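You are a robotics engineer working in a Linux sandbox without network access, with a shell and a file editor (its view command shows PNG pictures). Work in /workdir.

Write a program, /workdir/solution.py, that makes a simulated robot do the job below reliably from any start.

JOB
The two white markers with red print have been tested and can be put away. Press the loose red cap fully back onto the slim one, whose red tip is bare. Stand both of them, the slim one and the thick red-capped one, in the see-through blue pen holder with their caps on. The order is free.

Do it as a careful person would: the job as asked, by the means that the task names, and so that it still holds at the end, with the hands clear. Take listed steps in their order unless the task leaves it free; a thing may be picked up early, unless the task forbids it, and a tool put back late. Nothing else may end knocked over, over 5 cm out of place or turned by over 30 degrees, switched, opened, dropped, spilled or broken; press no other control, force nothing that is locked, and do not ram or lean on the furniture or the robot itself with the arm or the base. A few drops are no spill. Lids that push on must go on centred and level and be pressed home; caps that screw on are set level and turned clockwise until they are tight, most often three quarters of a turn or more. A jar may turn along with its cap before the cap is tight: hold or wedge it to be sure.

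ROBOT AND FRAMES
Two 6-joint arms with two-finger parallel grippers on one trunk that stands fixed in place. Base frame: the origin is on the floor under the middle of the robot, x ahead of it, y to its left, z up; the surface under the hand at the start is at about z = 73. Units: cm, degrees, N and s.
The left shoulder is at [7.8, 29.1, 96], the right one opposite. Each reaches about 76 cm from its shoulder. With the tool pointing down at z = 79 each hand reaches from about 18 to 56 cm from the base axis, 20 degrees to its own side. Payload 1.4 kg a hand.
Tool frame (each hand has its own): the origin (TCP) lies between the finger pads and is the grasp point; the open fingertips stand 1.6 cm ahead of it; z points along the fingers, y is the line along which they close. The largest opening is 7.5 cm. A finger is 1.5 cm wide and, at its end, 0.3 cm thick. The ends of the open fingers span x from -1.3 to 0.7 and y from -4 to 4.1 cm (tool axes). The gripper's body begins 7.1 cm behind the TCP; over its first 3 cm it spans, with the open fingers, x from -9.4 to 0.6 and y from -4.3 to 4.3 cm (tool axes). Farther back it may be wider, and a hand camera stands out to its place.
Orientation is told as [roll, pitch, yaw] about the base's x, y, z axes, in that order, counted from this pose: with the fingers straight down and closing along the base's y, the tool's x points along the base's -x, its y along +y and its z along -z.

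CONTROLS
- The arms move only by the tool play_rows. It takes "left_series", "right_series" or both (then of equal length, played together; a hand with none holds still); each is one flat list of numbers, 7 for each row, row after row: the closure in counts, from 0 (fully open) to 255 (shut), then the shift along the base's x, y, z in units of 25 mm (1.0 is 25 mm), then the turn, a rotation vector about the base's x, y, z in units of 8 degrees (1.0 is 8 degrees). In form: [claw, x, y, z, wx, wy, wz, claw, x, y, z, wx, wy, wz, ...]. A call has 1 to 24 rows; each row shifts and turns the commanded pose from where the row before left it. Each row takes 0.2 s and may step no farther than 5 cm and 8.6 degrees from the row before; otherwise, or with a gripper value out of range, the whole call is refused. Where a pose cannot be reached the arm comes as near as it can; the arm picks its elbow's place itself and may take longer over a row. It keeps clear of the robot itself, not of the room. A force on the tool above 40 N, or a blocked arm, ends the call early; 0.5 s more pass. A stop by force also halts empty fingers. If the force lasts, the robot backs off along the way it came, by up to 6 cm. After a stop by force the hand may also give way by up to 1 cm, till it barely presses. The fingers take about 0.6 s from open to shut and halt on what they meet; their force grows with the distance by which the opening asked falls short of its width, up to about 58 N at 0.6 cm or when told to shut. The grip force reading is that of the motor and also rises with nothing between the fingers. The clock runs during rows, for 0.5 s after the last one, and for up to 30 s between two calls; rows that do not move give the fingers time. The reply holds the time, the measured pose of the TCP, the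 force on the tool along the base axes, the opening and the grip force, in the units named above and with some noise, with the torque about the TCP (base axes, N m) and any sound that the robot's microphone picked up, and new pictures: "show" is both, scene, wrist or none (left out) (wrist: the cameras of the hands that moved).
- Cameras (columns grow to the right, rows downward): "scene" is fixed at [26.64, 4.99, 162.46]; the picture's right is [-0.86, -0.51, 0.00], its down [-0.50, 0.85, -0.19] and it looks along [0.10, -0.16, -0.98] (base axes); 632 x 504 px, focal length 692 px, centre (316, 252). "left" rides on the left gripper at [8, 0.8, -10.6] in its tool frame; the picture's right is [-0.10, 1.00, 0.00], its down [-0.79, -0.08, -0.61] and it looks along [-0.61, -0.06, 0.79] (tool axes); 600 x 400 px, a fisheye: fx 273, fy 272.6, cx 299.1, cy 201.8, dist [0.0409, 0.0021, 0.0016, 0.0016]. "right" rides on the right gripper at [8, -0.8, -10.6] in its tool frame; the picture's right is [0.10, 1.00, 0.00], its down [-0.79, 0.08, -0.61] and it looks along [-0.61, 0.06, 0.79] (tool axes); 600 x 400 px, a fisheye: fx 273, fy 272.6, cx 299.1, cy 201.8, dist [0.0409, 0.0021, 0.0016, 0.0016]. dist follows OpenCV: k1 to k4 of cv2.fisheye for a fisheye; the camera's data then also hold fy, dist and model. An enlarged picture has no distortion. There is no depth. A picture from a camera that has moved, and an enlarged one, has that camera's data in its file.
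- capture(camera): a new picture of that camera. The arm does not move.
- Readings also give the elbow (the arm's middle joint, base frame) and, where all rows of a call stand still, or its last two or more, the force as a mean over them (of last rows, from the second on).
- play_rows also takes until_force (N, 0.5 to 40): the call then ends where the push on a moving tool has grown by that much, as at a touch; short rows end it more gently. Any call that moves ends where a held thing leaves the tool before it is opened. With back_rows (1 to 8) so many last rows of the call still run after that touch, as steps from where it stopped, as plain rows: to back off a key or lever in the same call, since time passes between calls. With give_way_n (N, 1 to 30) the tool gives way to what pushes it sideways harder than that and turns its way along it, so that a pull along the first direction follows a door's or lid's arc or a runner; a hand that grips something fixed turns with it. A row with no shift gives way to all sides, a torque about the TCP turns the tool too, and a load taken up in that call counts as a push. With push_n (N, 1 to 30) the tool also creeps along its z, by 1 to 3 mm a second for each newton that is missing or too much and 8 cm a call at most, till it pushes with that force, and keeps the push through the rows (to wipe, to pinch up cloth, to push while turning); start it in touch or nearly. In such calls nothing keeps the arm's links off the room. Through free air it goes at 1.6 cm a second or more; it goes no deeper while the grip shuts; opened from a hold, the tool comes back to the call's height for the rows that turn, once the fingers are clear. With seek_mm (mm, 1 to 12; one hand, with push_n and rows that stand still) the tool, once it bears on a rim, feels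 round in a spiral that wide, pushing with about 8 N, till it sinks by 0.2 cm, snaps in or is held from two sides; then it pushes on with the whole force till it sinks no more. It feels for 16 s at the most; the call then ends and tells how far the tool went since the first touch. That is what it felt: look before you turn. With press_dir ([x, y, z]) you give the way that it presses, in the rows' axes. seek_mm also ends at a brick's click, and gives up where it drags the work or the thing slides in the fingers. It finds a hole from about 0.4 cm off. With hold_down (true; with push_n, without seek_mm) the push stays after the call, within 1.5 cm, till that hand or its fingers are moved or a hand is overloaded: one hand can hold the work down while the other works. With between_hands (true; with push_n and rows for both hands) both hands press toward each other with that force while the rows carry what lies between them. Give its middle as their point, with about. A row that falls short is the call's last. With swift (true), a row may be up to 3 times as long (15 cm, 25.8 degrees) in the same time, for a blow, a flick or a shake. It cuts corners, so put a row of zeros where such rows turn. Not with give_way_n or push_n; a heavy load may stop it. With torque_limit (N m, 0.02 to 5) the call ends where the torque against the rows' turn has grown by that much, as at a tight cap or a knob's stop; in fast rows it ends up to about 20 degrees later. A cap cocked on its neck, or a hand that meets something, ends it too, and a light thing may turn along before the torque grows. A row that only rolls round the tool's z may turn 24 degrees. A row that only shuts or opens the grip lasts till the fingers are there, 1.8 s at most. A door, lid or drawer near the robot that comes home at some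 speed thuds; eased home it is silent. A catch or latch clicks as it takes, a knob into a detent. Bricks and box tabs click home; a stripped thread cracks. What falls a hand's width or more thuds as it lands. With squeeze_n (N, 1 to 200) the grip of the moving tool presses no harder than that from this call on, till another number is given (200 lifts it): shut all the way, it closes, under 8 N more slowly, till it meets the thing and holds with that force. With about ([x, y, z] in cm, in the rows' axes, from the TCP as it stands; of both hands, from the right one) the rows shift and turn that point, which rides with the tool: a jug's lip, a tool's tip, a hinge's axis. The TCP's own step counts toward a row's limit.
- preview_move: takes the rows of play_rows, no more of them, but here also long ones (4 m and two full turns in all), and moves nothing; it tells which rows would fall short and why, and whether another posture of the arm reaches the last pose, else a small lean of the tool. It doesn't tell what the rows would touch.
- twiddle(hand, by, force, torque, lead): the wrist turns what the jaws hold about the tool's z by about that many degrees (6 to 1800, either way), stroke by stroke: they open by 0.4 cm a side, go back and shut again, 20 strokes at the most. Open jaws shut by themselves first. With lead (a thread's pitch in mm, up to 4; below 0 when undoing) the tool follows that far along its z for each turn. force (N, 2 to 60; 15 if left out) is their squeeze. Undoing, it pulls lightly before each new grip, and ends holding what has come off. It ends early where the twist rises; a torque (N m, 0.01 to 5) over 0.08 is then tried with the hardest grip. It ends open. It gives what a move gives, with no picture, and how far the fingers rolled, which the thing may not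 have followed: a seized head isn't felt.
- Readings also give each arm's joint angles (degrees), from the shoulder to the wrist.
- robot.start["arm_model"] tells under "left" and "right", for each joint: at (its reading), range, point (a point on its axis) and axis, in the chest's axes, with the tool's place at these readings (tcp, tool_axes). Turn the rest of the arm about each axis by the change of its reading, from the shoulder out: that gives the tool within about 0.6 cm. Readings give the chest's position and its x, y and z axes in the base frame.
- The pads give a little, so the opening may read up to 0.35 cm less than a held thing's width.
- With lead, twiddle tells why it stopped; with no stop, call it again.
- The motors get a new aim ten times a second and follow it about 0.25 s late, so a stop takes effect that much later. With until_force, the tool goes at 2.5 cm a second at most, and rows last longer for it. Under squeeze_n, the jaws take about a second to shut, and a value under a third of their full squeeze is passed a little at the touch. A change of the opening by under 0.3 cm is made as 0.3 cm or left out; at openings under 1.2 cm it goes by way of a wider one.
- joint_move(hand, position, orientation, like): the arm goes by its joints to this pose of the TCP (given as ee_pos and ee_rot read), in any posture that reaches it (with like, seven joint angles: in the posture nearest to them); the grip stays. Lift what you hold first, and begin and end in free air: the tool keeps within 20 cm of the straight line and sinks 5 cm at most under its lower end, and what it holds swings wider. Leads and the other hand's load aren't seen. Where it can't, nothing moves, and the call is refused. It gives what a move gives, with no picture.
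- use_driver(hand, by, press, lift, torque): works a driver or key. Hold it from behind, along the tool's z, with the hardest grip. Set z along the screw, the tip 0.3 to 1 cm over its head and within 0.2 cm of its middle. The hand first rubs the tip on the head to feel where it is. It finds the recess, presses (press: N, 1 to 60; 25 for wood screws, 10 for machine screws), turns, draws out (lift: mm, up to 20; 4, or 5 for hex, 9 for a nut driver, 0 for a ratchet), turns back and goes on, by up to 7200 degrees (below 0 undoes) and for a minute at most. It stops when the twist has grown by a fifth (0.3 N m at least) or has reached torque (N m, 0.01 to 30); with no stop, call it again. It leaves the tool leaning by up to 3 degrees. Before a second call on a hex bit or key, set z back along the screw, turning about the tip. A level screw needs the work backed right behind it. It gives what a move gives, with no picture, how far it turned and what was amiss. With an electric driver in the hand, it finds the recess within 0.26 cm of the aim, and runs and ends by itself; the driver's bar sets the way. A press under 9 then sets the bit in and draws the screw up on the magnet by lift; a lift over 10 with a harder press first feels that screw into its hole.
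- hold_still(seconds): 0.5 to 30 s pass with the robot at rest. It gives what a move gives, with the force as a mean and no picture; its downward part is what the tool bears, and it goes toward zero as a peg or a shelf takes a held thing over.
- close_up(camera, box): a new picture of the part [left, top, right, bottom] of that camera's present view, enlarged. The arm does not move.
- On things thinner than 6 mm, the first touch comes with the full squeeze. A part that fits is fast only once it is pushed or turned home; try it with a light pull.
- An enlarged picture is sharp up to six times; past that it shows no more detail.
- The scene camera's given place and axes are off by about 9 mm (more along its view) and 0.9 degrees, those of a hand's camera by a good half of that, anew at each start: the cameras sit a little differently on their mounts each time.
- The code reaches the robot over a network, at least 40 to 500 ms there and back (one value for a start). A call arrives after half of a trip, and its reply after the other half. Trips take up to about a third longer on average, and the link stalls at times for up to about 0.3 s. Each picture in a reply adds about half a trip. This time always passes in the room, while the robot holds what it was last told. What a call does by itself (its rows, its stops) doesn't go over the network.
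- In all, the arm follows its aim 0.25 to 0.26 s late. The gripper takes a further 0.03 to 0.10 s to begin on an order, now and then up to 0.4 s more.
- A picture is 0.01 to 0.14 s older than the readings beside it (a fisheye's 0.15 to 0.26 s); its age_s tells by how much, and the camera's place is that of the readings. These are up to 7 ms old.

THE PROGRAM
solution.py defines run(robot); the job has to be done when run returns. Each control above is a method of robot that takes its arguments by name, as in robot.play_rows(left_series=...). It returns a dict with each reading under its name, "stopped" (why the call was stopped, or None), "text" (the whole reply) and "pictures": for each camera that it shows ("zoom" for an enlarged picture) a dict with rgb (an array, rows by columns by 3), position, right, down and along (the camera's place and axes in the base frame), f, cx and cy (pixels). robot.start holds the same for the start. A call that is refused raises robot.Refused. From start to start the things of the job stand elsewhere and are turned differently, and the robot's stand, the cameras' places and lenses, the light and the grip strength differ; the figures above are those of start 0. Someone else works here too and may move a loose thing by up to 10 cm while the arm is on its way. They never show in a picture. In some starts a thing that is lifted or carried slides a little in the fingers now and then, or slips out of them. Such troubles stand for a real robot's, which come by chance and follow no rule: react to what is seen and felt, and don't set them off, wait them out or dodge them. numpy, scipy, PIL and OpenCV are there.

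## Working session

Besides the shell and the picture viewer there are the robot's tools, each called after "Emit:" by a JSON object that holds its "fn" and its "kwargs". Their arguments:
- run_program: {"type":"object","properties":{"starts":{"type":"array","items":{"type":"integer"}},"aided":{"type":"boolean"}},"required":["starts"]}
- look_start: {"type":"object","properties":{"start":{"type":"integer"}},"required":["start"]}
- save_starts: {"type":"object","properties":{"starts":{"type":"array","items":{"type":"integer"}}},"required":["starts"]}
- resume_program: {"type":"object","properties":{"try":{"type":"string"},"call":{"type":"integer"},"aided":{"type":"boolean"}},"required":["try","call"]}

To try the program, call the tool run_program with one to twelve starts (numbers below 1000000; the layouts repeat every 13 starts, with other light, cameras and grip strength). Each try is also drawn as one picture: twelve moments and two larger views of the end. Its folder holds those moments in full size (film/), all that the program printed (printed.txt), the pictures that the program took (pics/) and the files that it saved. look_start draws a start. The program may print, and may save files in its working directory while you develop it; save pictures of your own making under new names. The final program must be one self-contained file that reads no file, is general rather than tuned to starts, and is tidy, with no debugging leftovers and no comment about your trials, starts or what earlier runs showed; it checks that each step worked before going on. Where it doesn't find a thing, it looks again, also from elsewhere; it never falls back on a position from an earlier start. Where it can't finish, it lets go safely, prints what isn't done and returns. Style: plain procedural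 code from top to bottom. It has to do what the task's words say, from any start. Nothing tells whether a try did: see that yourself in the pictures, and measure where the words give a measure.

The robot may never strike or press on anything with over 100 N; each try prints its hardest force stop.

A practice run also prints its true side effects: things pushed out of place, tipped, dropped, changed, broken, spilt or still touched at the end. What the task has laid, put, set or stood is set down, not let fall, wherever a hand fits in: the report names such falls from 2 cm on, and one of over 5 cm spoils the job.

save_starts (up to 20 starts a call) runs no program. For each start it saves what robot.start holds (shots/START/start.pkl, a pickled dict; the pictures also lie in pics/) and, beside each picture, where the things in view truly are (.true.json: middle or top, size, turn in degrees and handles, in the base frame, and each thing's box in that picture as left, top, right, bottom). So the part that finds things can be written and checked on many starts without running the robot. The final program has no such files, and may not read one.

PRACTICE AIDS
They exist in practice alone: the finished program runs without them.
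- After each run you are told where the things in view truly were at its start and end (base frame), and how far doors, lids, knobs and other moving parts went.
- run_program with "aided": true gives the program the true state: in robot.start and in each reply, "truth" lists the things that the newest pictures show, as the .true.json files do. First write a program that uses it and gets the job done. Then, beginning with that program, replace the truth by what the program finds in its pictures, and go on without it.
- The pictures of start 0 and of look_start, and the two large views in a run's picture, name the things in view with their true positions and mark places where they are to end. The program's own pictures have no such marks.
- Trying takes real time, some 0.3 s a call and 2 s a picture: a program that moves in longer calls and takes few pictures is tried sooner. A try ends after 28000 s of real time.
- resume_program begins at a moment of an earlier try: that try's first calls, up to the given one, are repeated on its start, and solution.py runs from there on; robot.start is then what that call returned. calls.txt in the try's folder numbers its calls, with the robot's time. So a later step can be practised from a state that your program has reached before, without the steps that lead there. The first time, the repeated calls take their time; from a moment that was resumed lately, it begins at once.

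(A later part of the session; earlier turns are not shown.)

Emit:
{"fn": "run_program", "kwargs": {"starts": [1], "aided": true}}

```text
start 1: the program ran to its end; ended at 36 s after 42 calls; force stops 0; side effects: none; picture: runs/002_start1/film.png
truly, at the start (base frame, cm): red ink permanent marker middle [49.8, 10.4, 73.8], turned 179.0 degrees; pen holder top [58.8, -1.6, 73.4], turned 71.0 degrees; red ink slim permanent marker middle [50.0, -6.6, 73.6], turned 180.0 degrees; slim permanent marker cap middle [39.9, 2.0, 75.1], turned 180.0 degrees; permanent marker cap middle [49.7, 5.3, 73.8], turned 179.0 degrees; refillable permanent marker cap middle [51.8, 21.4, 73.8], turned 117.0 degrees; pen holder middle [58.8, -1.6, 78.4], turned 71.0 degrees; black ink refillable permanent marker middle [56.4, 23.7, 73.8], turned 117.0 degrees; rubber stamp middle [54.0, 37.0, 76.9], turned -160.0 degrees; fineliner middle [63.6, -5.5, 73.5], turned -79.0 degrees
truly, at the end (base frame, cm): red ink permanent marker middle [49.8, 10.4, 73.8], turned 179.0 degrees; pen holder top [58.8, -1.6, 73.4], turned 71.0 degrees; red ink slim permanent marker middle [50.0, -6.6, 73.6], turned 180.0 degrees; slim permanent marker cap middle [39.9, 2.0, 75.1], turned 180.0 degrees; permanent marker cap middle [49.7, 5.3, 73.8], turned 179.0 degrees; pen holder middle [58.8, -1.6, 78.4], turned 71.0 degrees; fineliner middle [63.6, -5.5, 73.5], turned -79.0 degrees; refillable permanent marker cap middle [51.8, 21.4, 73.8], turned 117.0 degrees; fineliner cap middle [68.7, -4.5, 73.6], turned -79.0 degrees; sticky note pad middle [68.2, -15.2, 73.3], turned -166.0 degrees; curled top note middle [68.7, -17.2, 75.9], its own corners [[73.0, -16.7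, 79.0], [64.7, -18.8, 79.0], [64.8, -19.6, 73.6], [73.2, -17.5, 73.6]], 36% lying open; click pen middle [68.0, -16.2, 74.0], turned 104.0 degrees; black ink refillable permanent marker middle [56.4, 23.7, 73.8], turned 117.0 degrees; slim permanent marker cap middle [70.9, 9.3, 73.7], turned 28.0 degrees; black ink slim permanent marker middle [73.3, 4.8, 73.7], turned 28.0 degrees; click pen button middle [74.4, -14.7, 74.0], slid to -0.0 (shut 0.0, open 0.8)
truly, parts that move: click pen button slides from 0 (shut) to 8 (open) mm: -0 at the start, -0 to -0 on the way, -0 at the end
n reach', 'every row is in reach': '', 'truth': [{'name': 'red ink permanent marker', 'centre': [49.8, 10.4, 73.8], 'size': [1.7, 1.7, 12.9], 'yaw': 179.0, 'tilt': 90, 'foot_top_z': [72.7, 75.0]}, {'name': 'pen holder', 'top': [58.8, -1.6, 73.4], 'size': [5.7, 5.7], 'yaw': 71.0}, {'name': 'red ink slim permanent marker', 'centre': [50.0, -6.6, 73.6], 'size': [1.3, 1.3, 12.7], 'yaw': 180.0, 'tilt': 90, 'foot_top_z': [72.7, 74.5]}, {'name': 'slim permanent marker cap', 'centre': [39.9, 2.0, 75.1], 'size': [1.5, 1.3, 4.3], 'yaw': 180.0, 'tilt': 0, 'foot_top_z': [73.0, 77.3]}, {'name': 'permanent marker cap', 'centre': [49.7, 5.3, 73.8], 'size': [1.9, 1.7, 4.4], 'yaw': 179.0, 'tilt': 90, 'foot_top_z': [72.6, 75.0]}, {'name': 'pen holder', 'centre': [58.8, -1.6, 78.4], 'size': [8.9, 8.9, 10.9], 'yaw': 71.0, 'tilt': 0, 'foot_top_z': [73.0, 83.9]}, {'name': 'fineliner', 'centre': [63.6, -5.5, 73.5], 'size': [0.9, 0.9, 13.5], 'yaw': -79.0, 'tilt': 90, 'foot_top_z': [72.9, 74.1]}, {'name': 'refillable permanent marker cap', 'centre': [51.8, 21.4, 73.8], 'size': [1.9, 1.7, 4.4], 'yaw': 117.0, 'tilt': 90, 'foot_top_z': [73.0, 74.7]}, {'name': 'fineliner cap', 'centre': [68.7, -4.5, 73.6], 'size':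 [1.2, 1.0, 5.0], 'yaw': -79.0, 'tilt': 90, 'foot_top_z': [72.8, 74.3]}, {'name': 'sticky note pad', 'centre': [68.2, -15.2, 73.3], 'size': [8.6, 7.2, 0.6], 'yaw': -166.0, 'tilt': 0, 'foot_top_z': [73.0, 73.5]}, {'name': 'curled top note', 'centre': [68.7, -17.2, 75.9], 'corners': [[64.8, -19.6, 73.6], [73.2, -17.5, 73.6], [72.7, -15.4, 74.8], [64.3, -17.5, 74.8]], 'top_z': 79.0, 'own_corners': [[73.0, -16.7, 79.0], [64.7, -18.8, 79.0], [64.8, -19.6, 73.6], [73.2, -17.5, 73.6]], 'lies_open': 0.36}, {'name': 'click pen', 'centre': [68.0, -16.2, 74.0], 'size': [1.2, 1.0, 12.8], 'yaw': 104.0, 'tilt': 90, 'foot_top_z': [73.4, 74.6]}, {'name': 'black ink refillable permanent marker', 'centre': [56.4, 23.7, 73.8], 'size': [1.7, 1.7, 12.9], 'yaw': 117.0, 'tilt': 90, 'foot_top_z': [73.0, 74.7]}, {'name': 'slim permanent marker cap', 'centre': [70.9, 9.3, 73.7], 'size': [1.5, 1.3, 4.3], 'yaw': 28.0, 'tilt': 90, 'foot_top_z': [73.0, 74.3]}, {'name': 'black ink slim permanent marker', 'centre': [73.3, 4.8, 73.7], 'size': [1.3, 1.3, 12.7], 'yaw': 28.0, 'tilt': 90, 'foot_top_z': [73.0, 74.3]}, {'name': 'click pen button', 'centre': [74.4, -14.7, 74.0], 'handles': [[75.4, -14.5, 74.0]], 'moves': 'slides', 'axis': [-0.97, -0.24, 0.0], 'now': -0.0, 'shut_open': [0.0, 0.8]}], 'pictures': {}}
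```

```bash
cd /workdir; ls -R runs/002_start1 | head -60; cut -c1-400 runs/002_start1/printed.txt | head -150
```

```text
runs/002_start1:
calls.txt
film
film.png
pics
printed.txt
solution.py

runs/002_start1/film:
00_0s.png
01_4s.png
02_4s.png
03_10s.png
04_15s.png
05_15s.png
06_21s.png
07_21s.png
08_26s.png
09_32s.png
10_32s.png
11_36s.png

runs/002_start1/pics:
000_left.json
000_left.png
000_right.json
000_right.png
000_scene.json
000_scene.png
001_zoom.json
001_zoom.png
002_zoom.json
002_zoom.png
003_zoom.json
003_zoom.png
004_zoom.json
004_zoom.png
005_right.json
005_right.png
005_scene.json
005_scene.png
006_zoom.json
006_zoom.png
007_zoom.json
007_zoom.png
008_zoom.json
008_zoom.png
046_right.json
046_right.png
[{'name': 'red ink permanent marker', 'centre': [49.8, 10.4, 73.8], 'size': [1.7, 1.7, 12.9], 'yaw': 179.0, 'tilt': 90, 'foot_top_z': [72.7, 75.0]}, {'name': 'pen holder', 'top': [58.8, -1.6, 73.4], 'size': [5.7, 5.7], 'yaw': 71.0}, {'name': 'red ink slim permanent marker', 'centre': [50.0, -6.6, 73.6], 'size': [1.3, 1.3, 12.7], 'yaw': 180.0, 'tilt': 90, 'foot_top_z': [72.7, 74.5]}, {'name': 'slim
6.30 times; it has an f, cx and cy of its own
{'position': array([ 37.95,  -3.33, 162.71]), 'right': array([0.9986, 0.0536, 0.    ]), 'down': array([ 0.0535, -0.9966, -0.0634]), 'along': array([-0.0034,  0.0633, -0.998 ]), 'f': 4361.9, 'cx': 208.9, 'cy': 239.4, 'age_s': 0.079, 'rgb': (504, 632, 3)}
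3.88 times; it has an f, cx and cy of its own
{'position': array([ 37.95,  -3.33, 162.71]), 'right': array([0.9986, 0.0536, 0.    ]), 'down': array([ 0.0535, -0.9966, -0.0634]), 'along': array([-0.0034,  0.0633, -0.998 ]), 'f': 2684.2, 'cx': -40.7, 'cy': -34.9, 'age_s': 0.065, 'rgb': (504, 632, 3)}
3.88 times; it has an f, cx and cy of its own
{'position': array([ 37.95,  -3.33, 162.71]), 'right': array([0.9986, 0.0536, 0.    ]), 'down': array([ 0.0535, -0.9966, -0.0634]), 'along': array([-0.0034,  0.0633, -0.998 ]), 'f': 2684.2, 'cx': -362.5, 'cy': 104.7, 'age_s': 0.04, 'rgb': (504, 632, 3)}
3.60 times; it has an f, cx and cy of its own
{'position': array([ 37.95,  -3.33, 162.71]), 'right': array([0.9986, 0.0536, 0.    ]), 'down': array([ 0.0535, -0.9966, -0.0634]), 'along': array([-0.0034,  0.0633, -0.998 ]), 'f': 2492.5, 'cx': -29.6, 'cy': 421.2, 'age_s': 0.083, 'rgb': (504, 632, 3)}
time: 3.9
left_ee_pos: [31.06, 12.29, 99.36]
left_ee_rot: [-0.5, 0.0, 0.0]
left_ft_force: [-0.3, 0.3, 0.0]
left_torque: [0.01, 0.0, 0.01]
left_finger_gap: 7.5
left_grip_force: 0.0
left_joint angles: [30.8, 15.7, 0.0, 83.6, 80.5, 89.6, 30.8]
left_elbow: [13.81, 25.3, 121.41]
right_ee_pos: [41.74, -2.86, 84.34]
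right_ee_rot: [0.1, 0.2, 0.0]
right_ft_force: [-10.6, -5.6, -1.1]
right_torque: [0.04, -0.1, -0.04]
right_finger_gap: 7.5
right_grip_force: 0.1
right_joint angles: [34.0, 54.4, 0.0, 56.3, 69.4, 89.8, 34.0]
right_elbow: [25.4, -16.92, 111.41]
right joints allow a turn about the tool's z of: [80.0, -80.0]
chest position: [-0.01, 0.01, 95.98]
chest axes: [[1.0, 0.0, 0.0], [0.0, 1.0, 0.0], [0.0, 0.0, 1.0]]
dict_keys(['stopped', 'text', 'time', 'left_ee_pos', 'left_ee_rot', 'left_ft_force', 'left_torque', 'left_finger_gap', 'left_grip_force', 'left_joint angles', 'left_elbow', 'right_ee_pos', 'right_ee_rot', 'right_ft_force', 'right_torque', 'right_finger_gap', 'right_grip_force', 'right_joint angles', 'right_elbow', "right joints allow a turn about the tool's z of", 'chest position', 'chest axes', '
4.95 times; it has an f, cx and cy of its own
{'position': array([33.86, -3.75, 94.95]), 'right': array([-0.098 ,  0.9952,  0.0037]), 'down': array([0.7881, 0.0753, 0.6109]), 'along': array([ 0.6077,  0.0628, -0.7917]), 'f': 1351.7, 'cx': -64.9, 'cy': 803.7, 'age_s': 0.225, 'rgb': (600, 600, 3)}
5.32 times; it has an f, cx and cy of its own
{'position': array([33.86, -3.75, 94.95]), 'right': array([-0.0979,  0.9952,  0.0037]), 'down': array([0.7881, 0.0753, 0.6109]), 'along': array([ 0.6077,  0.0627, -0.7916]), 'f': 1452.8, 'cx': 793.2, 'cy': 351.9, 'age_s': 0.234, 'rgb': (600, 600, 3)}
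2.62 times; it has an f, cx and cy of its own
{'position': array([33.87, -3.75, 94.95]), 'right': array([-0.0979,  0.9952,  0.0037]), 'down': array([0.7881, 0.0752, 0.6109]), 'along': array([ 0.6078,  0.0627, -0.7916]), 'f': 714.2, 'cx': 448.0, 'cy': 318.8, 'age_s': 0.21, 'rgb': (600, 600, 3)}
6.0 [41.93, -2.82, 84.31] [0.2, 0.1, 0.0] [-6.2, -3.0, -0.5]
6.9 [42.05, -2.8, 84.26] [0.2, 0.0, 0.0] [-6.0, -3.7, 0.2]
7.8 [42.17, -2.77, 84.31] [0.2, 0.0, 0.1] [-7.0, -4.1, -0.2]
8.7 [42.23, -2.83, 84.28] [0.2, 0.1, 0.1] [-3.3, -1.6, -1.7]
9.7 [42.33, -2.84, 84.27] [0.2, 0.0, 0.0] [-6.1, -4.2, -0.9]
10.6 [42.5, -2.79, 84.34] [0.3, 0.0, 0.0] [-6.5, -3.5, -0.2]
11.5 [42.56, -2.85, 84.32] [0.3, 0.0, 0.0] [-5.6, -2.4, 0.0]
12.4 [42.69, -2.82, 84.34] [0.3, 0.0, 0.0] [-6.0, -4.3, -0.5]
13.3 [42.7, -2.81, 84.35] [0.3, -0.1, 0.0] [-4.6, -2.3, 0.1]
14.3 [42.72, -2.73, 84.3] [0.2, 0.0, 0.0] [-5.5, -4.1, -1.3]
15.2 [42.77, -2.68, 84.35] [0.2, 0.0, 0.1] [-6.5, -3.6, -1.1]
16.1 [42.8, -2.64, 84.3] [0.2, 0.0, 0.1] [-5.9, -3.3, -0.5]
17.0 [42.75, -2.55, 84.31] [0.2, 0.0, 0.2] [-10.5, -7.6, -1.1]
17.9 [42.82, -2.5, 84.25] [0.2, 0.0, 0.2] [-6.4, -4.6, -1.4]
18.8 [42.89, -2.41, 84.31] [0.2, 0.0, 0.2] [-6.5, -4.0, -0.6]
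19.8 [42.95, -2.34, 84.27] [0.3, 0.0, 0.2] [-5.2, -4.6, 0.0]
20.7 [42.94, -2.34, 84.27] [0.3, -0.1, 0.2] [-3.8, -2.9, 0.1]
21.6 [42.91, -2.32, 84.42] [0.2, 0.1, 0.2] [-10.7, -8.2, -0.7]
22.5 [42.93, -2.32, 84.45] [0.2, 0.0, 0.2] [-2.2, -2.6, 0.2]
23.4 [42.87, -2.36, 84.46] [0.1, 0.2, 0.2] [-3.5, -3.1, -0.1]
24.3 [42.86, -2.36, 84.64] [0.1, 0.2, 0.2] [-4.6, -3.5, -0.3]
25.2 [42.83, -2.35, 84.68] [0.1, 0.3, 0.2] [-11.3, -8.0, -1.0]
26.2 [42.86, -2.33, 84.8] [0.1, 0.2, 0.2] [-7.8, -6.0, -0.8]
27.1 [42.87, -2.34, 84.81] [0.1, 0.2, 0.2] [-3.6, -3.0, -0.1]
28.0 [42.89, -2.36, 84.82] [0.1, 0.2, 0.2] [0.2, 1.3, 0.7]
28.9 [42.88, -2.37, 84.81] [0.1, 0.2, 0.2] [-1.6, 0.0, 0.1]
29.8 [42.8, -2.52, 84.66] [0.0, 0.4, 0.1] [4.2, 3.5, 0.4]
30.7 [42.76, -2.57, 84.58] [-0.1, 0.5, 0.1] [7.5, 4.7, 0.3]
31.6 [42.75, -2.61, 84.56] [-0.1, 0.6, 0.0] [4.6, 3.4, 0.8]
32.6 [42.57, -2.79, 84.25] [-0.4, 1.0, 0.0] [4.6, 3.1, 0.1]
33.5 [42.59, -2.82, 84.25] [-0.4, 1.0, 0.0] [5.2, 3.0, 0.5]
34.4 [42.61, -2.93, 84.23] [-0.5, 1.1, 0.0] [6.5, 4.0, -0.6]
time: 35.7
left_ee_pos: [31.07, 12.28, 99.36]
left_ee_rot: [-0.5, 0.0, 0.0]
left_ft_force: [-0.9, 0.8, -1.5]
left_mean force: [0.02, 0.17, 0.22]
left_torque: [0.04, -0.01, 0.01]
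left_finger_gap: 7.5
left_grip_force: 0.0
left_joint angles: [30.9, 15.7, 0.0, 83.6, 80.5, 89.6, 30.8]
left_elbow: [13.81, 25.3, 121.41]
right_ee_pos: [42.61, -2.94, 84.23]
right_ee_rot: [-0.5, 1.1, 0.0]
right_ft_force: [4.9, 2.7, -0.8]
right_mean force: [3.18, 2.87, -0.23]
right_torque: [-0.02, -0.02, -0.03]
right_finger_gap: 0.0
right_grip_force: 43.3
right_joint angles: [33.4, 58.3, 0.0, 49.4, 73.5, 89.8, 33.4]
right_elbow: [26.4, -16.51, 109.91]
right joints allow a turn about the tool's z of: [80.0, -150.0]
chest position: [-0.01, 0.01, 95.98]
chest axes: [[1.0, 0.0, 0.0], [0.0, 1.0, 0.0], [0.0, 0.0, 1.0]]
{'stopped': None, 'text': 'every row is in reach', 'every row is in reach': '', 'truth': [{'name': 'red ink permanent marker', 'centre': [49.8, 10.4, 73.8], 'size': [1.7, 1.7, 12.9], 'yaw': 179.0, 'tilt': 90, 'foot_top_z': [72.7, 75.0]}, {'name': 'pen holder', 'top': [58.8, -1.6, 73.4], 'size': [5.7, 5.7], 'yaw': 71.0}, {'name': 'red ink slim permanent marker', 'centre': [50.0, -6.6, 73.6], 'size'
```

```bash
cd /workdir; cat > dev/mont.py <<'E'
import sys
from PIL import Image, ImageDraw
out=sys.argv[1]; cols=int(sys.argv[2]); w=int(sys.argv[3]); fs=sys.argv[4:]
ims=[Image.open(f).convert('RGB') for f in fs]
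ims=[i.resize((w,int(i.height*w/i.width)),Image.LANCZOS) for i in ims]
h=max(i.height for i in ims)
rows=(len(ims)+cols-1)//cols
W=Image.new('RGB',(w*cols,h*rows))
for k,(i,f) in enumerate(zip(ims,fs)):
    ImageDraw.Draw(i).text((3,3),'/'.join(f.split('/')[-3:]),fill=(0,255,0))
    W.paste(i,(w*(k%cols),h*(k//cols)))
W.save(out)
E
P=runs/002_start1/pics; python3 dev/mont.py dev/a.png 3 600 $P/00[1-4]_zoom.png $P/00[6-8]_zoom.png $P/005_right.png $P/046_right.png
```

```text
(no output)
```

View /workdir/dev/a.png

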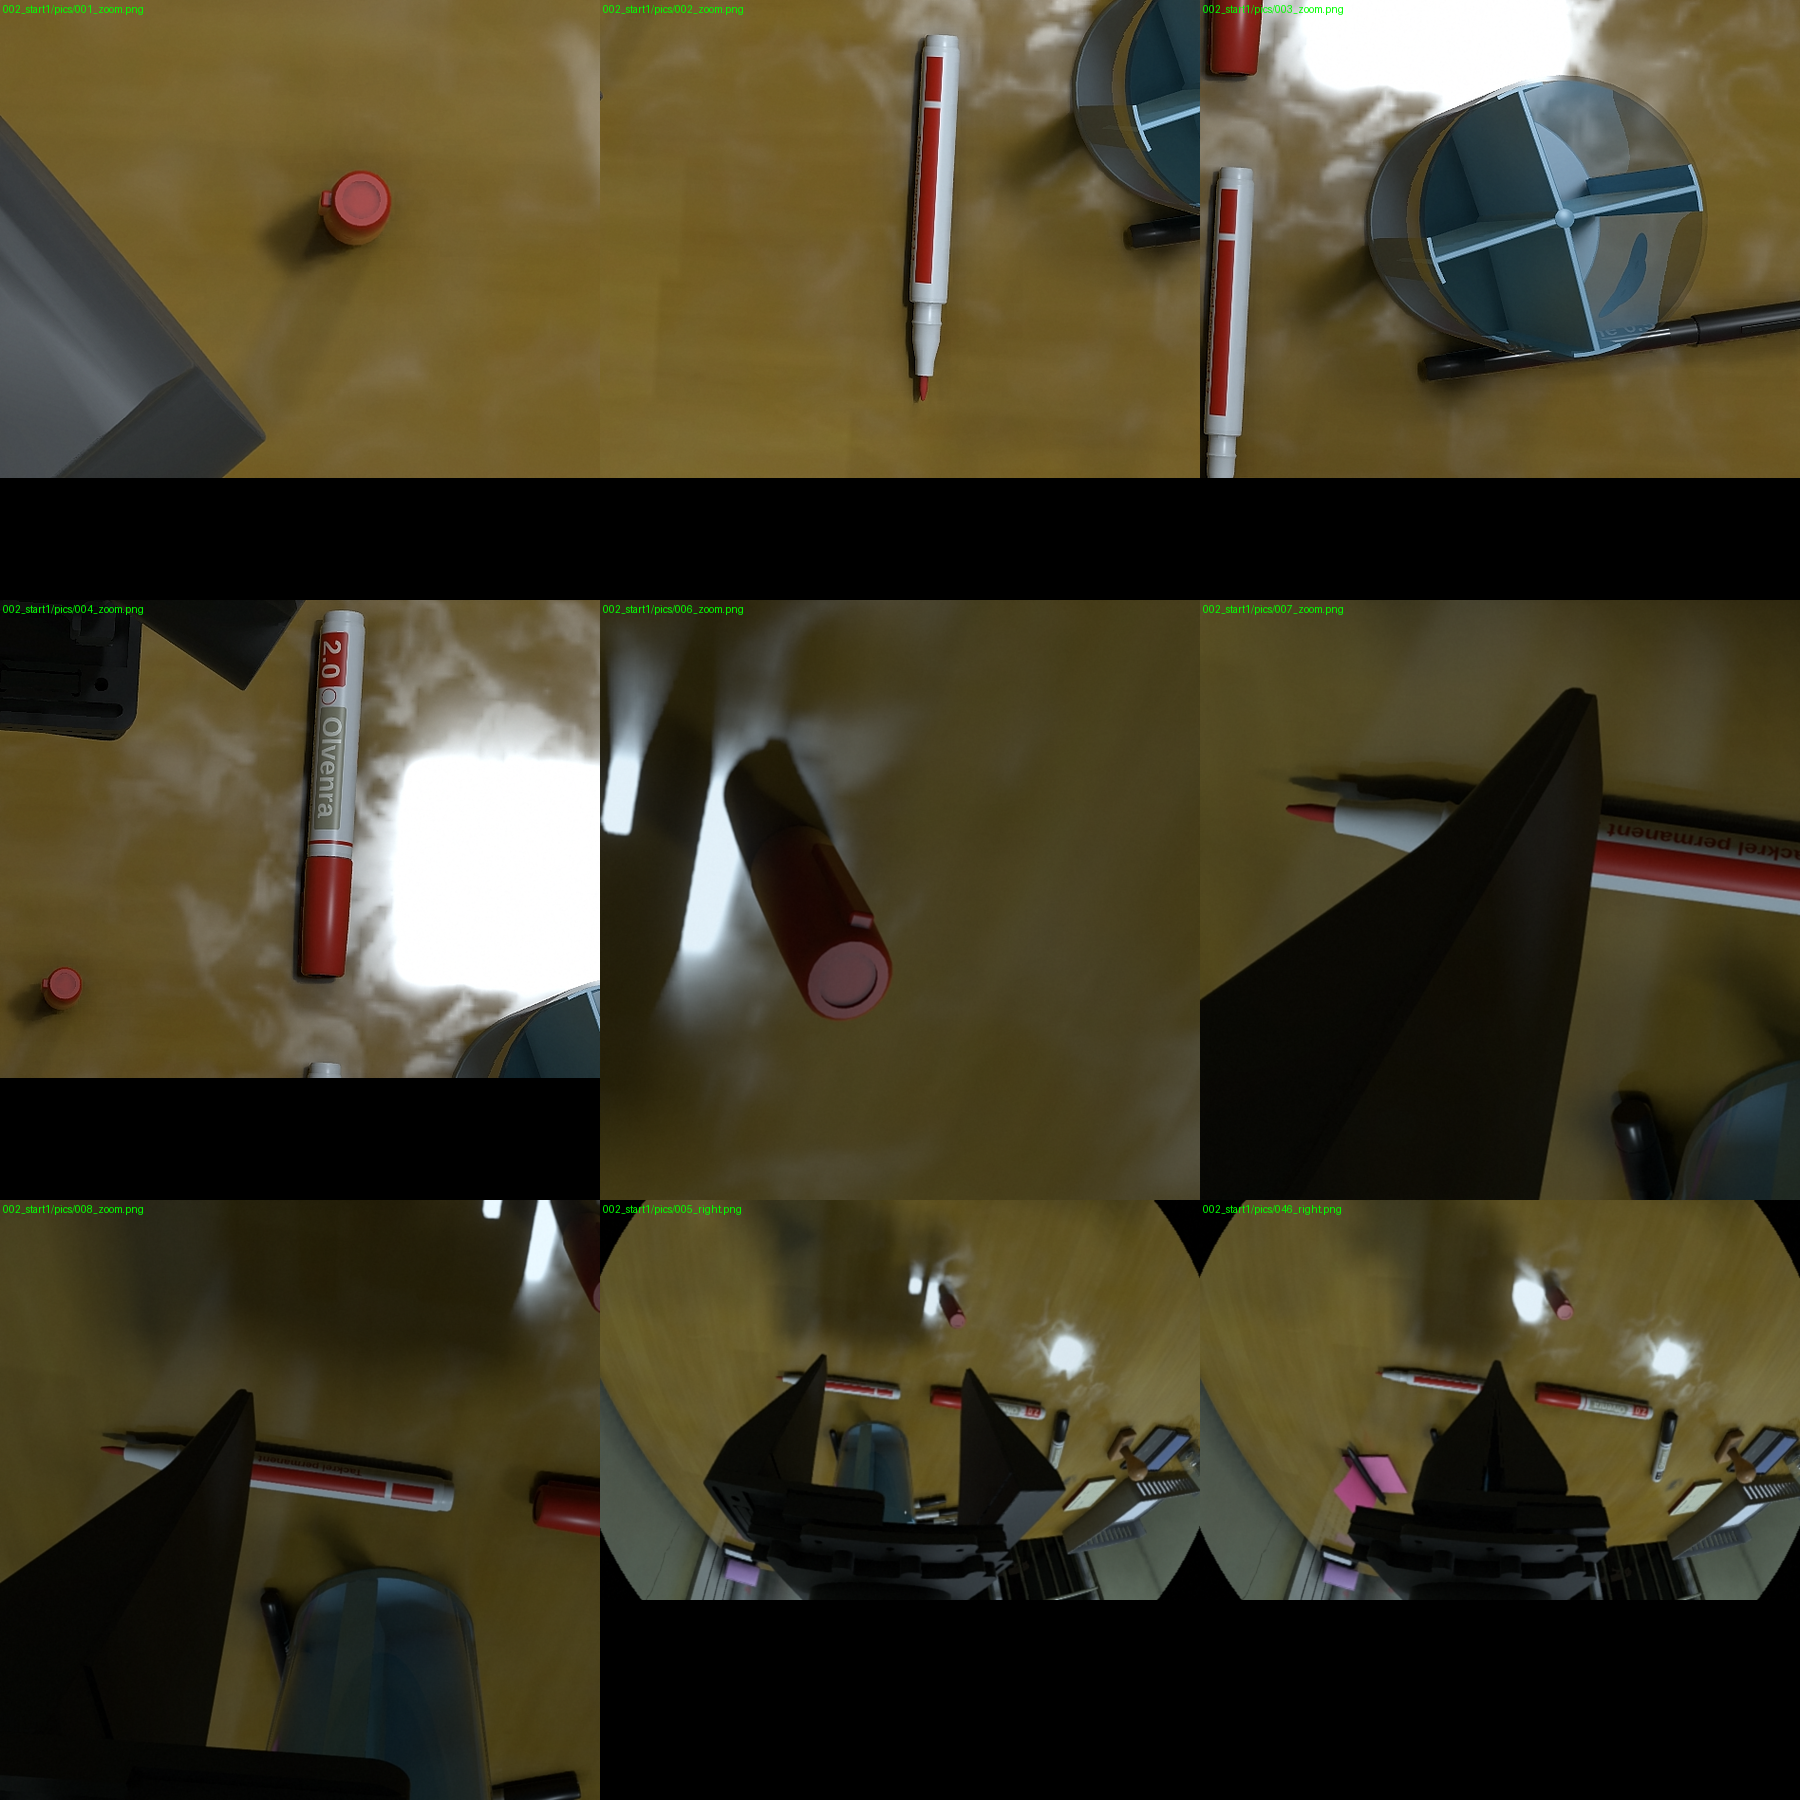

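View /workdir/runs/002_start1/film.png

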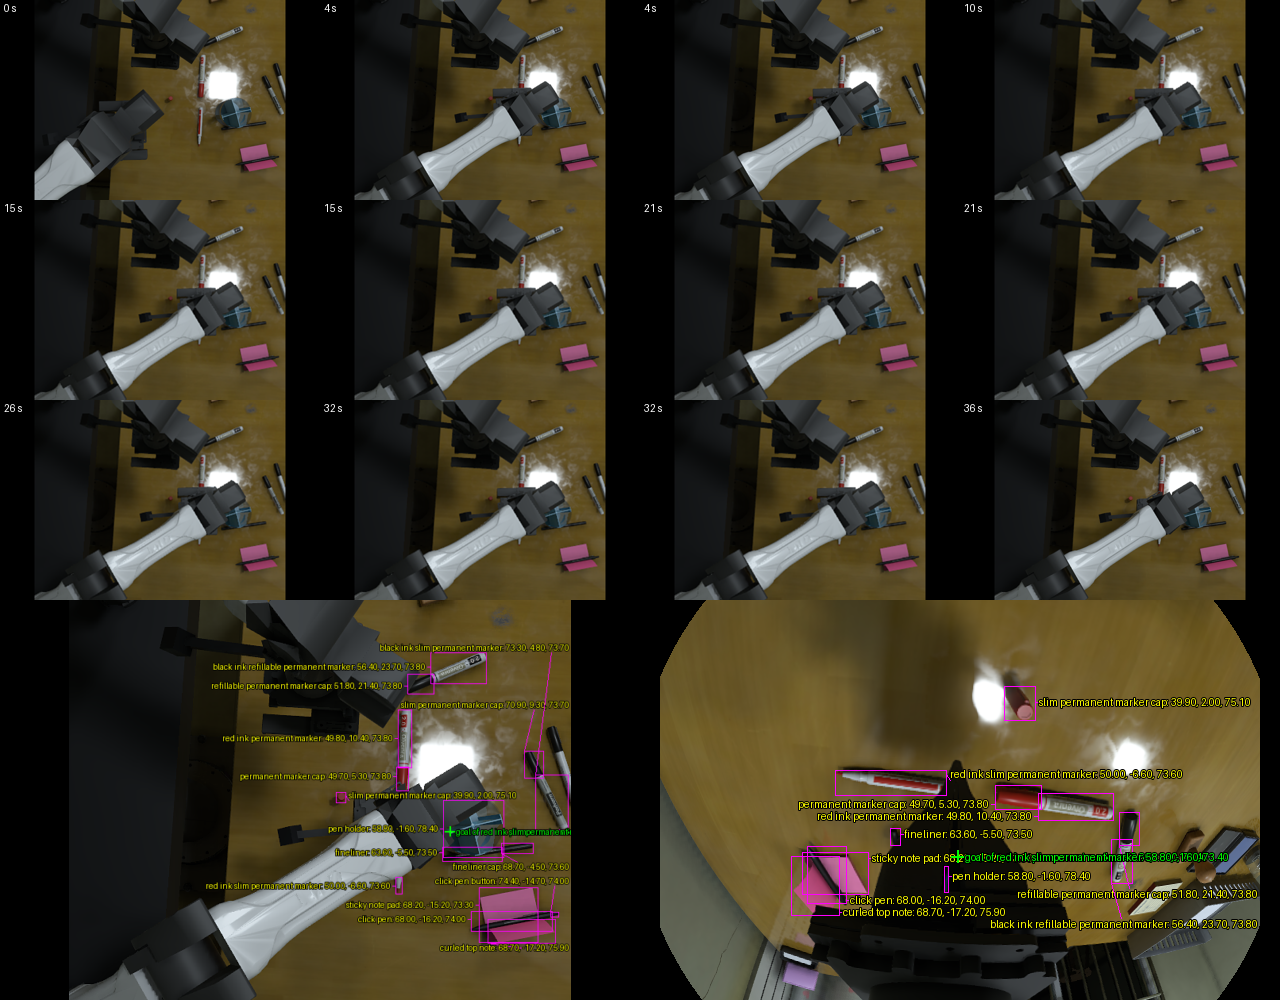

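```bash
cd /workdir; cat > dev/camerr.py <<'E'
import json,pickle,os,numpy as np
from scipy.spatial.transform import Rotation as Rot
from scipy.optimize import least_squares
def proj(p,X,dr=np.zeros(3),dt=np.zeros(3)):
    R=Rot.from_rotvec(dr).as_matrix()@np.array([p['right'],p['down'],p['along']]).T
    c=(np.atleast_2d(X)-p['position']-dt)@R
    x,y,z=c.T
    if p.get('model')=='fisheye':
        r=np.hypot(x,y);t=np.arctan2(r,z);k=p['dist']
        td=t*(1+k[0]*t**2+k[1]*t**4+k[2]*t**6+k[3]*t**8)
        return np.c_[p['cx']+p['f']*td*x/r,p['cy']+p['fy']*td*y/r]
    return np.c_[p['cx']+p['f']*x/z,p['cy']+p['f']*y/z]
def corners(t):
    s=np.array(t['size'])/2
    c=np.array([[a,b,d] for a in(-1,1) for b in(-1,1) for d in (-1,1)])*s
    if t['tilt']==0: R=Rot.from_euler('z',t['yaw'],degrees=True)
    else: R=Rot.from_euler('xz',[-90,t['yaw']],degrees=True)
    return R.apply(c)+t['centre']
if __name__=='__main__':
  for s in range(19):
    if not os.path.exists(f'shots/{s}/start.pkl'): continue
    st=pickle.load(open(f'shots/{s}/start.pkl','rb'))
    for c in ['left','right','scene']:
        p=st['pictures'][c]; H,W=p['rgb'].shape[:2]
        T=[t for t in json.load(open(f'shots/{s}/pics/000_{c}.true.json'))['things'] if 'box' in t and 'size' in t and len(t['size'])==3 and t['box'][0]>0 and t['box'][1]>0 and t['box'][2]<W-1 and t['box'][3]<H-1]
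        def res(x):
            o=[]
            for t in T:
                u=proj(p,corners(t),x[:3],x[3:]); o+=list(np.r_[u.min(0),u.max(0)]-t['box'])
            return np.r_[o,x[3:]*0.5]
        r=least_squares(res,np.zeros(6),loss='soft_l1')
        tcp=''
        if c!='scene':
            P=np.array(st[c+'_ee_pos']); tcp=np.round(Rot.from_rotvec(r.x[:3]).apply(P-p['position'])+p['position']+r.x[3:]-P,2)
        print(s,c,len(T),'rot',np.round(np.degrees(r.x[:3]),1),'t',np.round(r.x[3:],2),'tcp',tcp,'med',np.round(np.median(abs(r.fun)),2))
E
python3 dev/camerr.py
```

```text
0 left 11 rot [4.7 0.6 2.2] t [-0.22 -0.23  0.12] tcp [-0.31  0.96  0.02] med 2.28
0 right 11 rot [ 0.2  2.  -1.1] t [ 0.88 -0.61  0.06] tcp [ 0.52 -0.73 -0.21] med 2.35
0 scene 11 rot [0.3 2.5 0.3] t [ 3.37 -0.39  3.  ] tcp  med 1.68
1 left 8 rot [-0.  -2.4 -0.1] t [-2.17 -0.28 -0.73] tcp [-1.73 -0.29 -0.38] med 1.99
1 right 7 rot [ 3.6 -3.5  4.6] t [-2.44 -1.25  0.31] tcp [-1.92  0.05  0.9 ] med 1.35
1 scene 8 rot [-0.6  2.7  0.3] t [ 3.04 -0.07  2.2 ] tcp  med 1.18
2 left 13 rot [-2.3 -2.  -2.2] t [-1.36  0.6   0.52] tcp [-1.04 -0.13  0.85] med 2.39
2 right 12 rot [-4.  -1.3  0.6] t [-0.98  0.34  1.08] tcp [-0.74 -0.31  1.22] med 1.69
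2 scene 10 rot [0.3 2.2 0.3] t [ 3.42 -0.08  4.45] tcp  med 1.71
3 left 14 rot [0.4 1.9 1.6] t [-0.27 -0.23 -0.03] tcp [-0.6   0.07 -0.29] med 2.05
3 right 12 rot [-1.6 -0.7  0.1] t [-0.28  0.23  0.32] tcp [-0.16 -0.06  0.4 ] med 1.43
3 scene 13 rot [-0.8  2.9  1. ] t [3.08 1.06 2.6 ] tcp  med 1.69
4 left 9 rot [ 1.9 -0.2  1.4] t [-0.51  0.24 -0.47] tcp [-0.45  0.79 -0.46] med 2.27
4 right 11 rot [-1.9 -3.4 -2.6] t [-0.34  0.73 -0.31] tcp [0.3  0.01 0.16] med 1.92
4 scene 12 rot [-0.6  2.6 -0.6] t [ 4.64 -0.29  2.43] tcp  med 1.1
5 left 6 rot [-0.6 -3.4  2.7] t [-1.56 -0.31 -1.46] tcp [-0.91 -0.02 -0.97] med 1.08
5 right 8 rot [-2.4  2.  -0.5] t [-0.49  0.3   1.72] tcp [-0.85 -0.22  1.42] med 1.51
5 scene 8 rot [-5.7 -6.5  0.3] t [-9.53  8.83  4.16] tcp  med 2.08
7 left 11 rot [2.7 2.  4.4] t [-0.13 -1.21  0.67] tcp [-0.48 -0.1   0.39] med 1.54
7 right 11 rot [-3.4 -1.2 -2. ] t [-0.56  0.08 -0.89] tcp [-0.32 -0.82 -0.74] med 1.17
7 scene 10 rot [-0.   0.5  0.5] t [ 1.04 -0.31  1.97] tcp  med 2.03
8 left 13 rot [-0.2  0.1 -1.3] t [-0.28 -0.06  0.46] tcp [-0.31 -0.28  0.46] med 1.24
8 right 12 rot [-1.6 -1.  -3.2] t [-0.8   0.85  0.95] tcp [-0.59  0.11  1.09] med 0.93
8 scene 13 rot [-0.4  2.8  1. ] t [3.21 0.43 2.09] tcp  med 1.08
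9 left 13 rot [ 2.5 -4.1 -2.4] t [-2.4  -0.13 -1.06] tcp [-1.67 -0.03 -0.48] med 1.85
9 right 13 rot [ 1.7 -0.1 -1.7] t [-1.15  0.03  2.66] tcp [-1.11  0.1   2.69] med 1.36
9 scene 10 rot [0.5 2.  0.6] t [ 3.2  -1.03  2.46] tcp  med 1.6
10 left 10 rot [ 1.4 -2.6 -3.6] t [-1.3   0.28 -0.41] tcp [-0.87  0.01 -0.05] med 1.76
10 right 12 rot [ 1.1 -1.3  0.7] t [-0.27 -1.03  0.07] tcp [-0.05 -0.73  0.27] med 1.25
10 scene 11 rot [-0.5  5.9 -0.4] t [7.46 0.36 7.02] tcp  med 2.09
11 left 14 rot [ 2.2 -1.9 -3.7] t [-0.57  0.5  -0.28] tcp [-0.26  0.37 -0.03] med 1.75
11 right 12 rot [-0.4 -1.8  3.4] t [ 1.2  -0.2  -0.01] tcp [1.47 0.2  0.24] med 1.16
11 scene 13 rot [-1.   3.2 -0. ] t [4.26 0.85 2.14] tcp  med 0.97
12 left 9 rot [ 2.   2.3 -0.4] t [0.6  1.13 0.34] tcp [0.16 1.46 0.01] med 1.46
12 right 13 rot [ 1.1  1.1 -1. ] t [-0.02 -0.4   0.93] tcp [-0.21 -0.34  0.79] med 1.71
12 scene 12 rot [-1.1  3.3  0.1] t [4.96 0.1  3.78] tcp  med 0.81
13 left 15 rot [ 3.8 -0.5  2.2] t [-1.06 -0.48 -0.13] tcp [-0.96  0.53 -0.08] med 1.98
13 right 13 rot [ 0.1  2.5 -1.1] t [0.5  0.1  1.44] tcp [ 0.05 -0.03  1.11] med 1.45
13 scene 11 rot [ 0.6  3.6 -0.4] t [3.41 1.2  5.9 ] tcp  med 1.7
14 left 7 rot [ 1.7 -1.1  1.8] t [-2.26 -2.18  1.07] tcp [-2.04 -1.61  1.22] med 0.99
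14 right 11 rot [ 3.1 -2.5  5. ] t [-1.58 -0.36  0.13] tcp [-1.24  0.9   0.56] med 1.41
14 scene 8 rot [ 2.2 -2.9  0.5] t [-4.46 -2.8   3.37] tcp  med 2.23
15 left 12 rot [-1.3 -1.6 -2.6] t [-0.64  0.17  0.01] tcp [-0.39 -0.42  0.26] med 2.15
15 right 12 rot [-3.8 -1.3  1. ] t [ 0.44 -0.08  0.26] tcp [ 0.67 -0.64  0.4 ] med 1.48
15 scene 11 rot [-2.5  4.5  0.3] t [5.83 3.11 6.64] tcp  med 2.11
16 left 14 rot [2.1 1.  2.9] t [-0.17 -0.14  0.16] tcp [-0.33  0.66  0.  ] med 2.06
16 right 12 rot [-1.7 -0.6  1.4] t [-0.32  0.37  1.05] tcp [-0.24  0.25  1.11] med 1.59
16 scene 12 rot [-0.2  4.3  0.5] t [7.82 0.42 3.46] tcp  med 1.83
17 left 11 rot [ 2.9 -0.9  2.2] t [-1.84 -0.45 -0.32] tcp [-1.65  0.39 -0.22] med 1.97
17 right 11 rot [-1.6 -3.  -2.4] t [-1.48  0.96  0.54] tcp [-0.93  0.33  0.95] med 1.6
17 scene 12 rot [-1.8  7.6 -0.3] t [11.26  3.39  6.14] tcp  med 2.92
18 left 7 rot [ 0.7 -1.6  3.1] t [-0.4  -1.08 -1.14] tcp [-0.07 -0.52 -0.93] med 1.09
18 right 11 rot [-1.2  3.  -0. ] t [ 0.37 -0.78  1.62] tcp [-0.2  -1.    1.19] med 1.14
18 scene 11 rot [-3.   9.8  0. ] t [15.14  4.94  6.51] tcp  med 2.99
```

```bash
cd /workdir; cat > dev/lib0.py <<'E'
import numpy as np, cv2, pickle, json
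from scipy.spatial.transform import Rotation as Rot
from scipy.optimize import least_squares
np.set_printoptions(precision=2,suppress=True,linewidth=160)
DOWN=np.diag([-1.,1,-1])
UP=np.array([0,0,1.])
def unit(v):
    v=np.asarray(v,float); return v/np.linalg.norm(v,axis=-1,keepdims=True)
def turn(axis,deg): return Rot.from_rotvec(unit(axis)*np.radians(deg)).as_matrix()
def rvec(R): return np.degrees(Rot.from_matrix(R).as_rotvec())
def pose_of(r,h):
    return np.array(r[h+'_ee_pos'],float), Rot.from_euler('xyz',r[h+'_ee_rot'],degrees=True).as_matrix()@DOWN
def proj(p,X):
    c=(np.asarray(X,float)-p['position'])@np.array([p['right'],p['down'],p['along']]).T
    x,y,z=c[...,0],c[...,1],c[...,2]
    if p.get('model')=='fisheye':
        r=np.hypot(x,y)+1e-9;t=np.arctan2(r,z);k=p['dist']
        td=t*(1+k[0]*t**2+k[1]*t**4+k[2]*t**6+k[3]*t**8)
        return np.stack([p['cx']+p['f']*td*x/r,p['cy']+p['fy']*td*y/r],-1)
    return np.stack([p['cx']+p['f']*x/z,p['cy']+p['f']*y/z],-1)
JN=[0,1,3,4,5,6]
def make_arm(start,h):
    m=start['arm_model'][h]
    C=np.array(start['chest axes']).T; c=np.array(start['chest position'])
    P=np.array(m['point'])[JN]@C.T+c; A=unit(np.array(m['axis'])[JN]@C.T)
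    T=C@np.array(m['tool_axes']).T
    T=Rot.from_matrix(T).as_matrix()
    return dict(at=np.array(m['at'])[JN],range=np.array(m['range'])[JN],P=P,A=A,tcp=C@m['tcp']+c,T=T)
def fk(a,q):
    R=np.eye(3);t=np.zeros(3);pts=[];axs=[]
    for i in range(6):
        pts.append(R@a['P'][i]+t);axs.append(R@a['A'][i])
        Q=turn(a['A'][i],q[i]-a['at'][i]); t=t+R@(a['P'][i]-Q@a['P'][i]); R=R@Q
    return R@a['tcp']+t,R@a['T'],np.array(pts),np.array(axs)
def ikn(a,p,R,q):
    q=np.array(q,float)
    for it in range(30):
        p1,R1,pts,axs=fk(a,q)
        e=np.r_[p-p1,np.radians(rvec(R@R1.T))*20]
        if abs(e).max()<1e-3:break
        J=np.c_[np.cross(axs,p1-pts),axs*20].T
        q+=np.degrees(np.clip(np.linalg.solve(J.T@J+0.05*np.eye(6),J.T@e),-.3,.3))
    return q,abs(e).max()
S={}
def init(robot):
    S['r']=robot.start; S['robot']=robot
    for h in('left','right'):
        S[h]=dict(cmd=pose_of(robot.start,h),claw=0 if robot.start[h+'_finger_gap']>7 else 255)
        if 'arm_model' in robot.start: S[h]['arm']=make_arm(robot.start,h)
def joints(h): return np.array(S['r'][h+'_joint angles'])[JN]
def rows_to(h,p,R,claw=None,step=2.5,ang=7,n=None,hold=0):
    p0,R0=S[h]['cmd']
    if claw is not None:S[h]['claw']=claw
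    w=rvec(R@R0.T);d=np.asarray(p,float)-p0
    n=n or max(1,int(np.ceil(max(np.linalg.norm(d)/step,np.linalg.norm(w)/ang))))
    S[h]['cmd']=(np.array(p,float),R)
    return [[S[h]['claw'],*(d/n/2.5),*(w/n/8)]]*n+[[S[h]['claw'],0,0,0,0,0,0]]*hold
def go(h,p=None,R=None,claw=None,step=2.5,ang=7,n=None,hold=0,**kw):
    if p is None:p=S[h]['cmd'][0]
    if R is None:R=S[h]['cmd'][1]
    rows=rows_to(h,p,R,claw,step,ang,n,hold)
    for i in range(0,len(rows),24):
        r=S['robot'].play_rows(**{h+'_series':[float(x) for row in rows[i:i+24] for x in row]},**kw)
        S['r']=r
        if r['stopped']:
            print('STOP',r['stopped']); S[h]['cmd']=pose_of(r,h); break
    return r
def rep(h,tag=''):
    r=S['r'];p,R=pose_of(r,h);pc,Rc=S[h]['cmd']
    qc,e=ikn(S[h]['arm'],pc,Rc,joints(h))
    print(tag,h,'t',r['time'],'p',p,'dp',p-pc,'dR',rvec(R@Rc.T),'dq',joints(h)-qc,'F',r.get(h+'_mean force',r[h+'_ft_force']),'T',r[h+'_torque'],'gap',r[h+'_finger_gap'],r[h+'_grip_force'])
def truth(name,near=None):
    T=[t for t in S['r'].get('truth',[]) if t['name']==name and 'centre' in t]
    if near is not None:T.sort(key=lambda t:np.linalg.norm(np.array(t['centre'])-near))
    return T[0] if T else None
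E
cat > dev/e1.py <<'E'
def run(robot):
    init(robot);h='right'
    go(h,[33,-22,82],DOWN,claw=255,hold=3);rep(h)
    for z in [77,76,75.5,75,74.5,74,73.5,73,72.5,72,71.5]:
        r=go(h,[33,-22,z],step=1,hold=3);rep(h,z)
        if r['stopped']:break
    go(h,[33,-22,82],hold=3);rep(h)
    R=turn([0,1,0],-38)@DOWN
    go(h,[42,-22,82],R,hold=3);rep(h)
    for z in [77,76,75.5,75,74.5,74,73.5,73,72,71,70]:
        r=go(h,[42,-22,z],step=1,hold=3);rep(h,z)
        if r['stopped']:break
    robot.capture(camera='scene')
    go(h,[42,-22,85],hold=3);rep(h)
    R=turn([1,0,0],40)@DOWN
    go(h,[36,-20,85],R,hold=3);rep(h)
    for z in [77,76,75.5,75,74.5,74,73.5,73,72,71,70]:
        r=go(h,[36,-20,z],step=1,hold=3);rep(h,z)
        if r['stopped']:break
    go(h,[36,-20,85],hold=3);rep(h)
    go('left',[35,12,90],turn([1,0,0],-60)@DOWN,show='both')
    go(h,[40,-12,90],turn([0,1,0],-90)@DOWN,claw=0,show='both')
    robot.capture(camera='left')
E
cat dev/lib0.py dev/e1.py > solution.py
```

```text
(no output)
```

Emit:
{"fn": "run_program", "kwargs": {"starts": [1]}}

```text
start 1: the program ran to its end; ended at 74 s after 42 calls; force stops 1, the hardest at 47 N; side effects: none; picture: runs/003_start1/film.png
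truly, at the start (base frame, cm): red ink permanent marker middle [49.8, 10.4, 73.8], turned 179.0 degrees; pen holder top [58.8, -1.6, 73.4], turned 71.0 degrees; red ink slim permanent marker middle [50.0, -6.6, 73.6], turned 180.0 degrees; slim permanent marker cap middle [39.9, 2.0, 75.1], turned 180.0 degrees; permanent marker cap middle [49.7, 5.3, 73.8], turned 179.0 degrees; refillable permanent marker cap middle [51.8, 21.4, 73.8], turned 117.0 degrees; pen holder middle [58.8, -1.6, 78.4], turned 71.0 degrees; black ink refillable permanent marker middle [56.4, 23.7, 73.8], turned 117.0 degrees; rubber stamp middle [54.0, 37.0, 76.9], turned -160.0 degrees; fineliner middle [63.6, -5.5, 73.5], turned -79.0 degrees
truly, at the end (base frame, cm): red ink permanent marker middle [49.8, 10.4, 73.8], turned 179.0 degrees; pen holder top [58.8, -1.6, 73.4], turned 71.0 degrees; red ink slim permanent marker middle [50.0, -6.6, 73.6], turned 180.0 degrees; slim permanent marker cap middle [39.9, 2.0, 75.1], turned 180.0 degrees; permanent marker cap middle [49.7, 5.3, 73.8], turned 179.0 degrees; refillable permanent marker cap middle [51.8, 21.4, 73.8], turned 117.0 degrees; pen holder middle [58.8, -1.6, 78.4], turned 71.0 degrees; fineliner middle [63.6, -5.5, 73.5], turned -79.0 degrees; black ink refillable permanent marker middle [56.4, 23.7, 73.8], turned 117.0 degrees; curled top note middle [68.7, -17.2, 75.9], its own corners [[73.0, -16.7, 79.0], [64.7, -18.8, 79.0], [64.8, -19.6, 73.6], [73.2, -17.5, 73.6]], 36% lying open; sticky note pad middle [68.2, -15.2, 73.3], turned -166.0 degrees; click pen middle [68.0, -16.2, 74.0], turned 104.0 degrees; rubber stamp middle [54.0, 37.0, 76.9], turned -160.0 degrees; fineliner cap middle [68.7, -4.5, 73.6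], turned -79.0 degrees; click pen button middle [74.4, -14.7, 74.0], slid to -0.0 (shut 0.0, open 0.8); slim permanent marker cap middle [70.9, 9.3, 73.7], turned 28.0 degrees
truly, parts that move: click pen button slides from 0 (shut) to 8 (open) mm: -0 at the start, -0 to -0 on the way, -0 at the end
R [-0.16  0.6  -0.03] dq [-0.13  0.92  0.37 -0.66 -0.07 -0.03] F [-0.97, 0.44, -2.99] T [0.01, -0.05, -0.02] gap 0.0 0.0
 right t 46.6 p [ 35.94 -20.08  84.93] dp [-0.06 -0.08 -0.07] dR [-0.6 -0.   0.1] dq [ 0.04 -0.2   0.14 -0.12  0.59  0.11] F [-4.17, 1.83, 0.38] T [-0.03, -0.02, -0.02] gap 0.0 0.1
77 right t 49.5 p [ 36.34 -20.04  77.23] dp [ 0.34 -0.04  0.23] dR [-0.6 -0.4  0.1] dq [ 0.14 -0.37 -0.56  0.46  0.59  0.11] F [-0.04, 0.8, 1.8] T [-0.04, 0.02, -0.04] gap 0.0 0.1
76 right t 51.0 p [ 36.29 -20.07  76.17] dp [ 0.29 -0.07  0.17] dR [-0.6 -0.3 -0. ] dq [ 0.14 -0.3  -0.42  0.35  0.59  0.11] F [-0.47, 1.0, 2.3] T [-0.05, 0.04, -0.03] gap 0.0 0.1
75.5 right t 52.5 p [ 36.27 -20.07  75.64] dp [ 0.27 -0.07  0.14] dR [-0.6 -0.2 -0. ] dq [ 0.14 -0.18 -0.42  0.32  0.59  0.11] F [-0.19, 0.8, 2.22] T [-0.08, 0.11, -0.04] gap 0.0 0.1
75 right t 54.0 p [ 36.22 -20.07  75.1 ] dp [ 0.22 -0.07  0.1 ] dR [-0.6 -0.2 -0. ] dq [ 0.14 -0.17 -0.39  0.29  0.59  0.11] F [-0.75, 0.76, 2.38] T [-0.08, 0.08, -0.04] gap 0.0 0.1
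74.5 right t 55.5 p [ 36.24 -20.06  74.63] dp [ 0.24 -0.06  0.13] dR [-0.6 -0.3 -0. ] dq [ 0.04 -0.17 -0.35  0.24  0.59  0.11] F [-0.57, 1.11, 1.98] T [-0.06, 0.11, 0.0] gap 0.0 0.0
74 right t 57.0 p [ 36.25 -20.06  74.39] dp [ 0.25 -0.06  0.39] dR [-0.4 -0.2 -0. ] dq [ 0.04 -0.69 -0.28  0.68  0.39  0.11] F [-1.79, 0.51, 4.32] T [-0.08, -0.02, -0.04] gap 0.0 0.1
73.5 right t 58.6 p [ 36.21 -20.    74.39] dp [0.21 0.   0.89] dR [ 0.4 -0.1 -0.2] dq [-0.16 -1.31 -0.18  1.31 -0.41  0.11] F [-3.04, -0.35, 6.83] T [-0.08, -0.02, 0.01] gap 0.0 0.0
73 right t 60.1 p [ 36.21 -19.98  74.36] dp [0.21 0.02 1.36] dR [ 1.4   0.29 -0.6 ] dq [-0.56 -1.63 -0.37  2.33 -1.41  0.11] F [-4.52, -1.61, 9.42] T [-0.03, -0.12, 0.07] gap 0.0 0.2
72 right t 61.7 p [ 36.23 -19.98  74.25] dp [0.23 0.02 2.25] dR [ 2.52  1.17 -1.53] dq [-1.16 -2.71 -0.48  4.11 -2.51  0.41] F [-3.48, -4.89, 14.17] T [-0.03, -0.04, 0.07] gap 0.0 0.1
71 right t 63.2 p [ 36.26 -20.07  74.18] dp [ 0.26 -0.07  3.18] dR [ 4.15  2.11 -2.58] dq [-1.86 -3.52 -0.7   6.04 -4.01  0.71] F [-4.73, -8.46, 19.12] T [0.02, -0.12, 0.11] gap 0.0 0.1
70 right t 64.7 p [ 36.29 -20.1   74.1 ] dp [ 0.29 -0.1   4.1 ] dR [ 5.81  3.42 -3.77] dq [-2.66 -4.26 -0.83  8.01 -5.71  1.21] F [-5.94, -11.57, 23.83] T [-0.02, -0.14, 0.16] gap 0.0 0.1
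 right t 67.2 p [ 35.81 -19.98  84.55] dp [-0.19  0.02 -0.45] dR [ 0.7   0.9  -0.41] dq [-0.36  0.9   0.34 -0.42 -0.71  0.01] F [-0.07, -0.67, -1.98] T [0.08, -0.02, -0.03] gap 0.0 0.1
```

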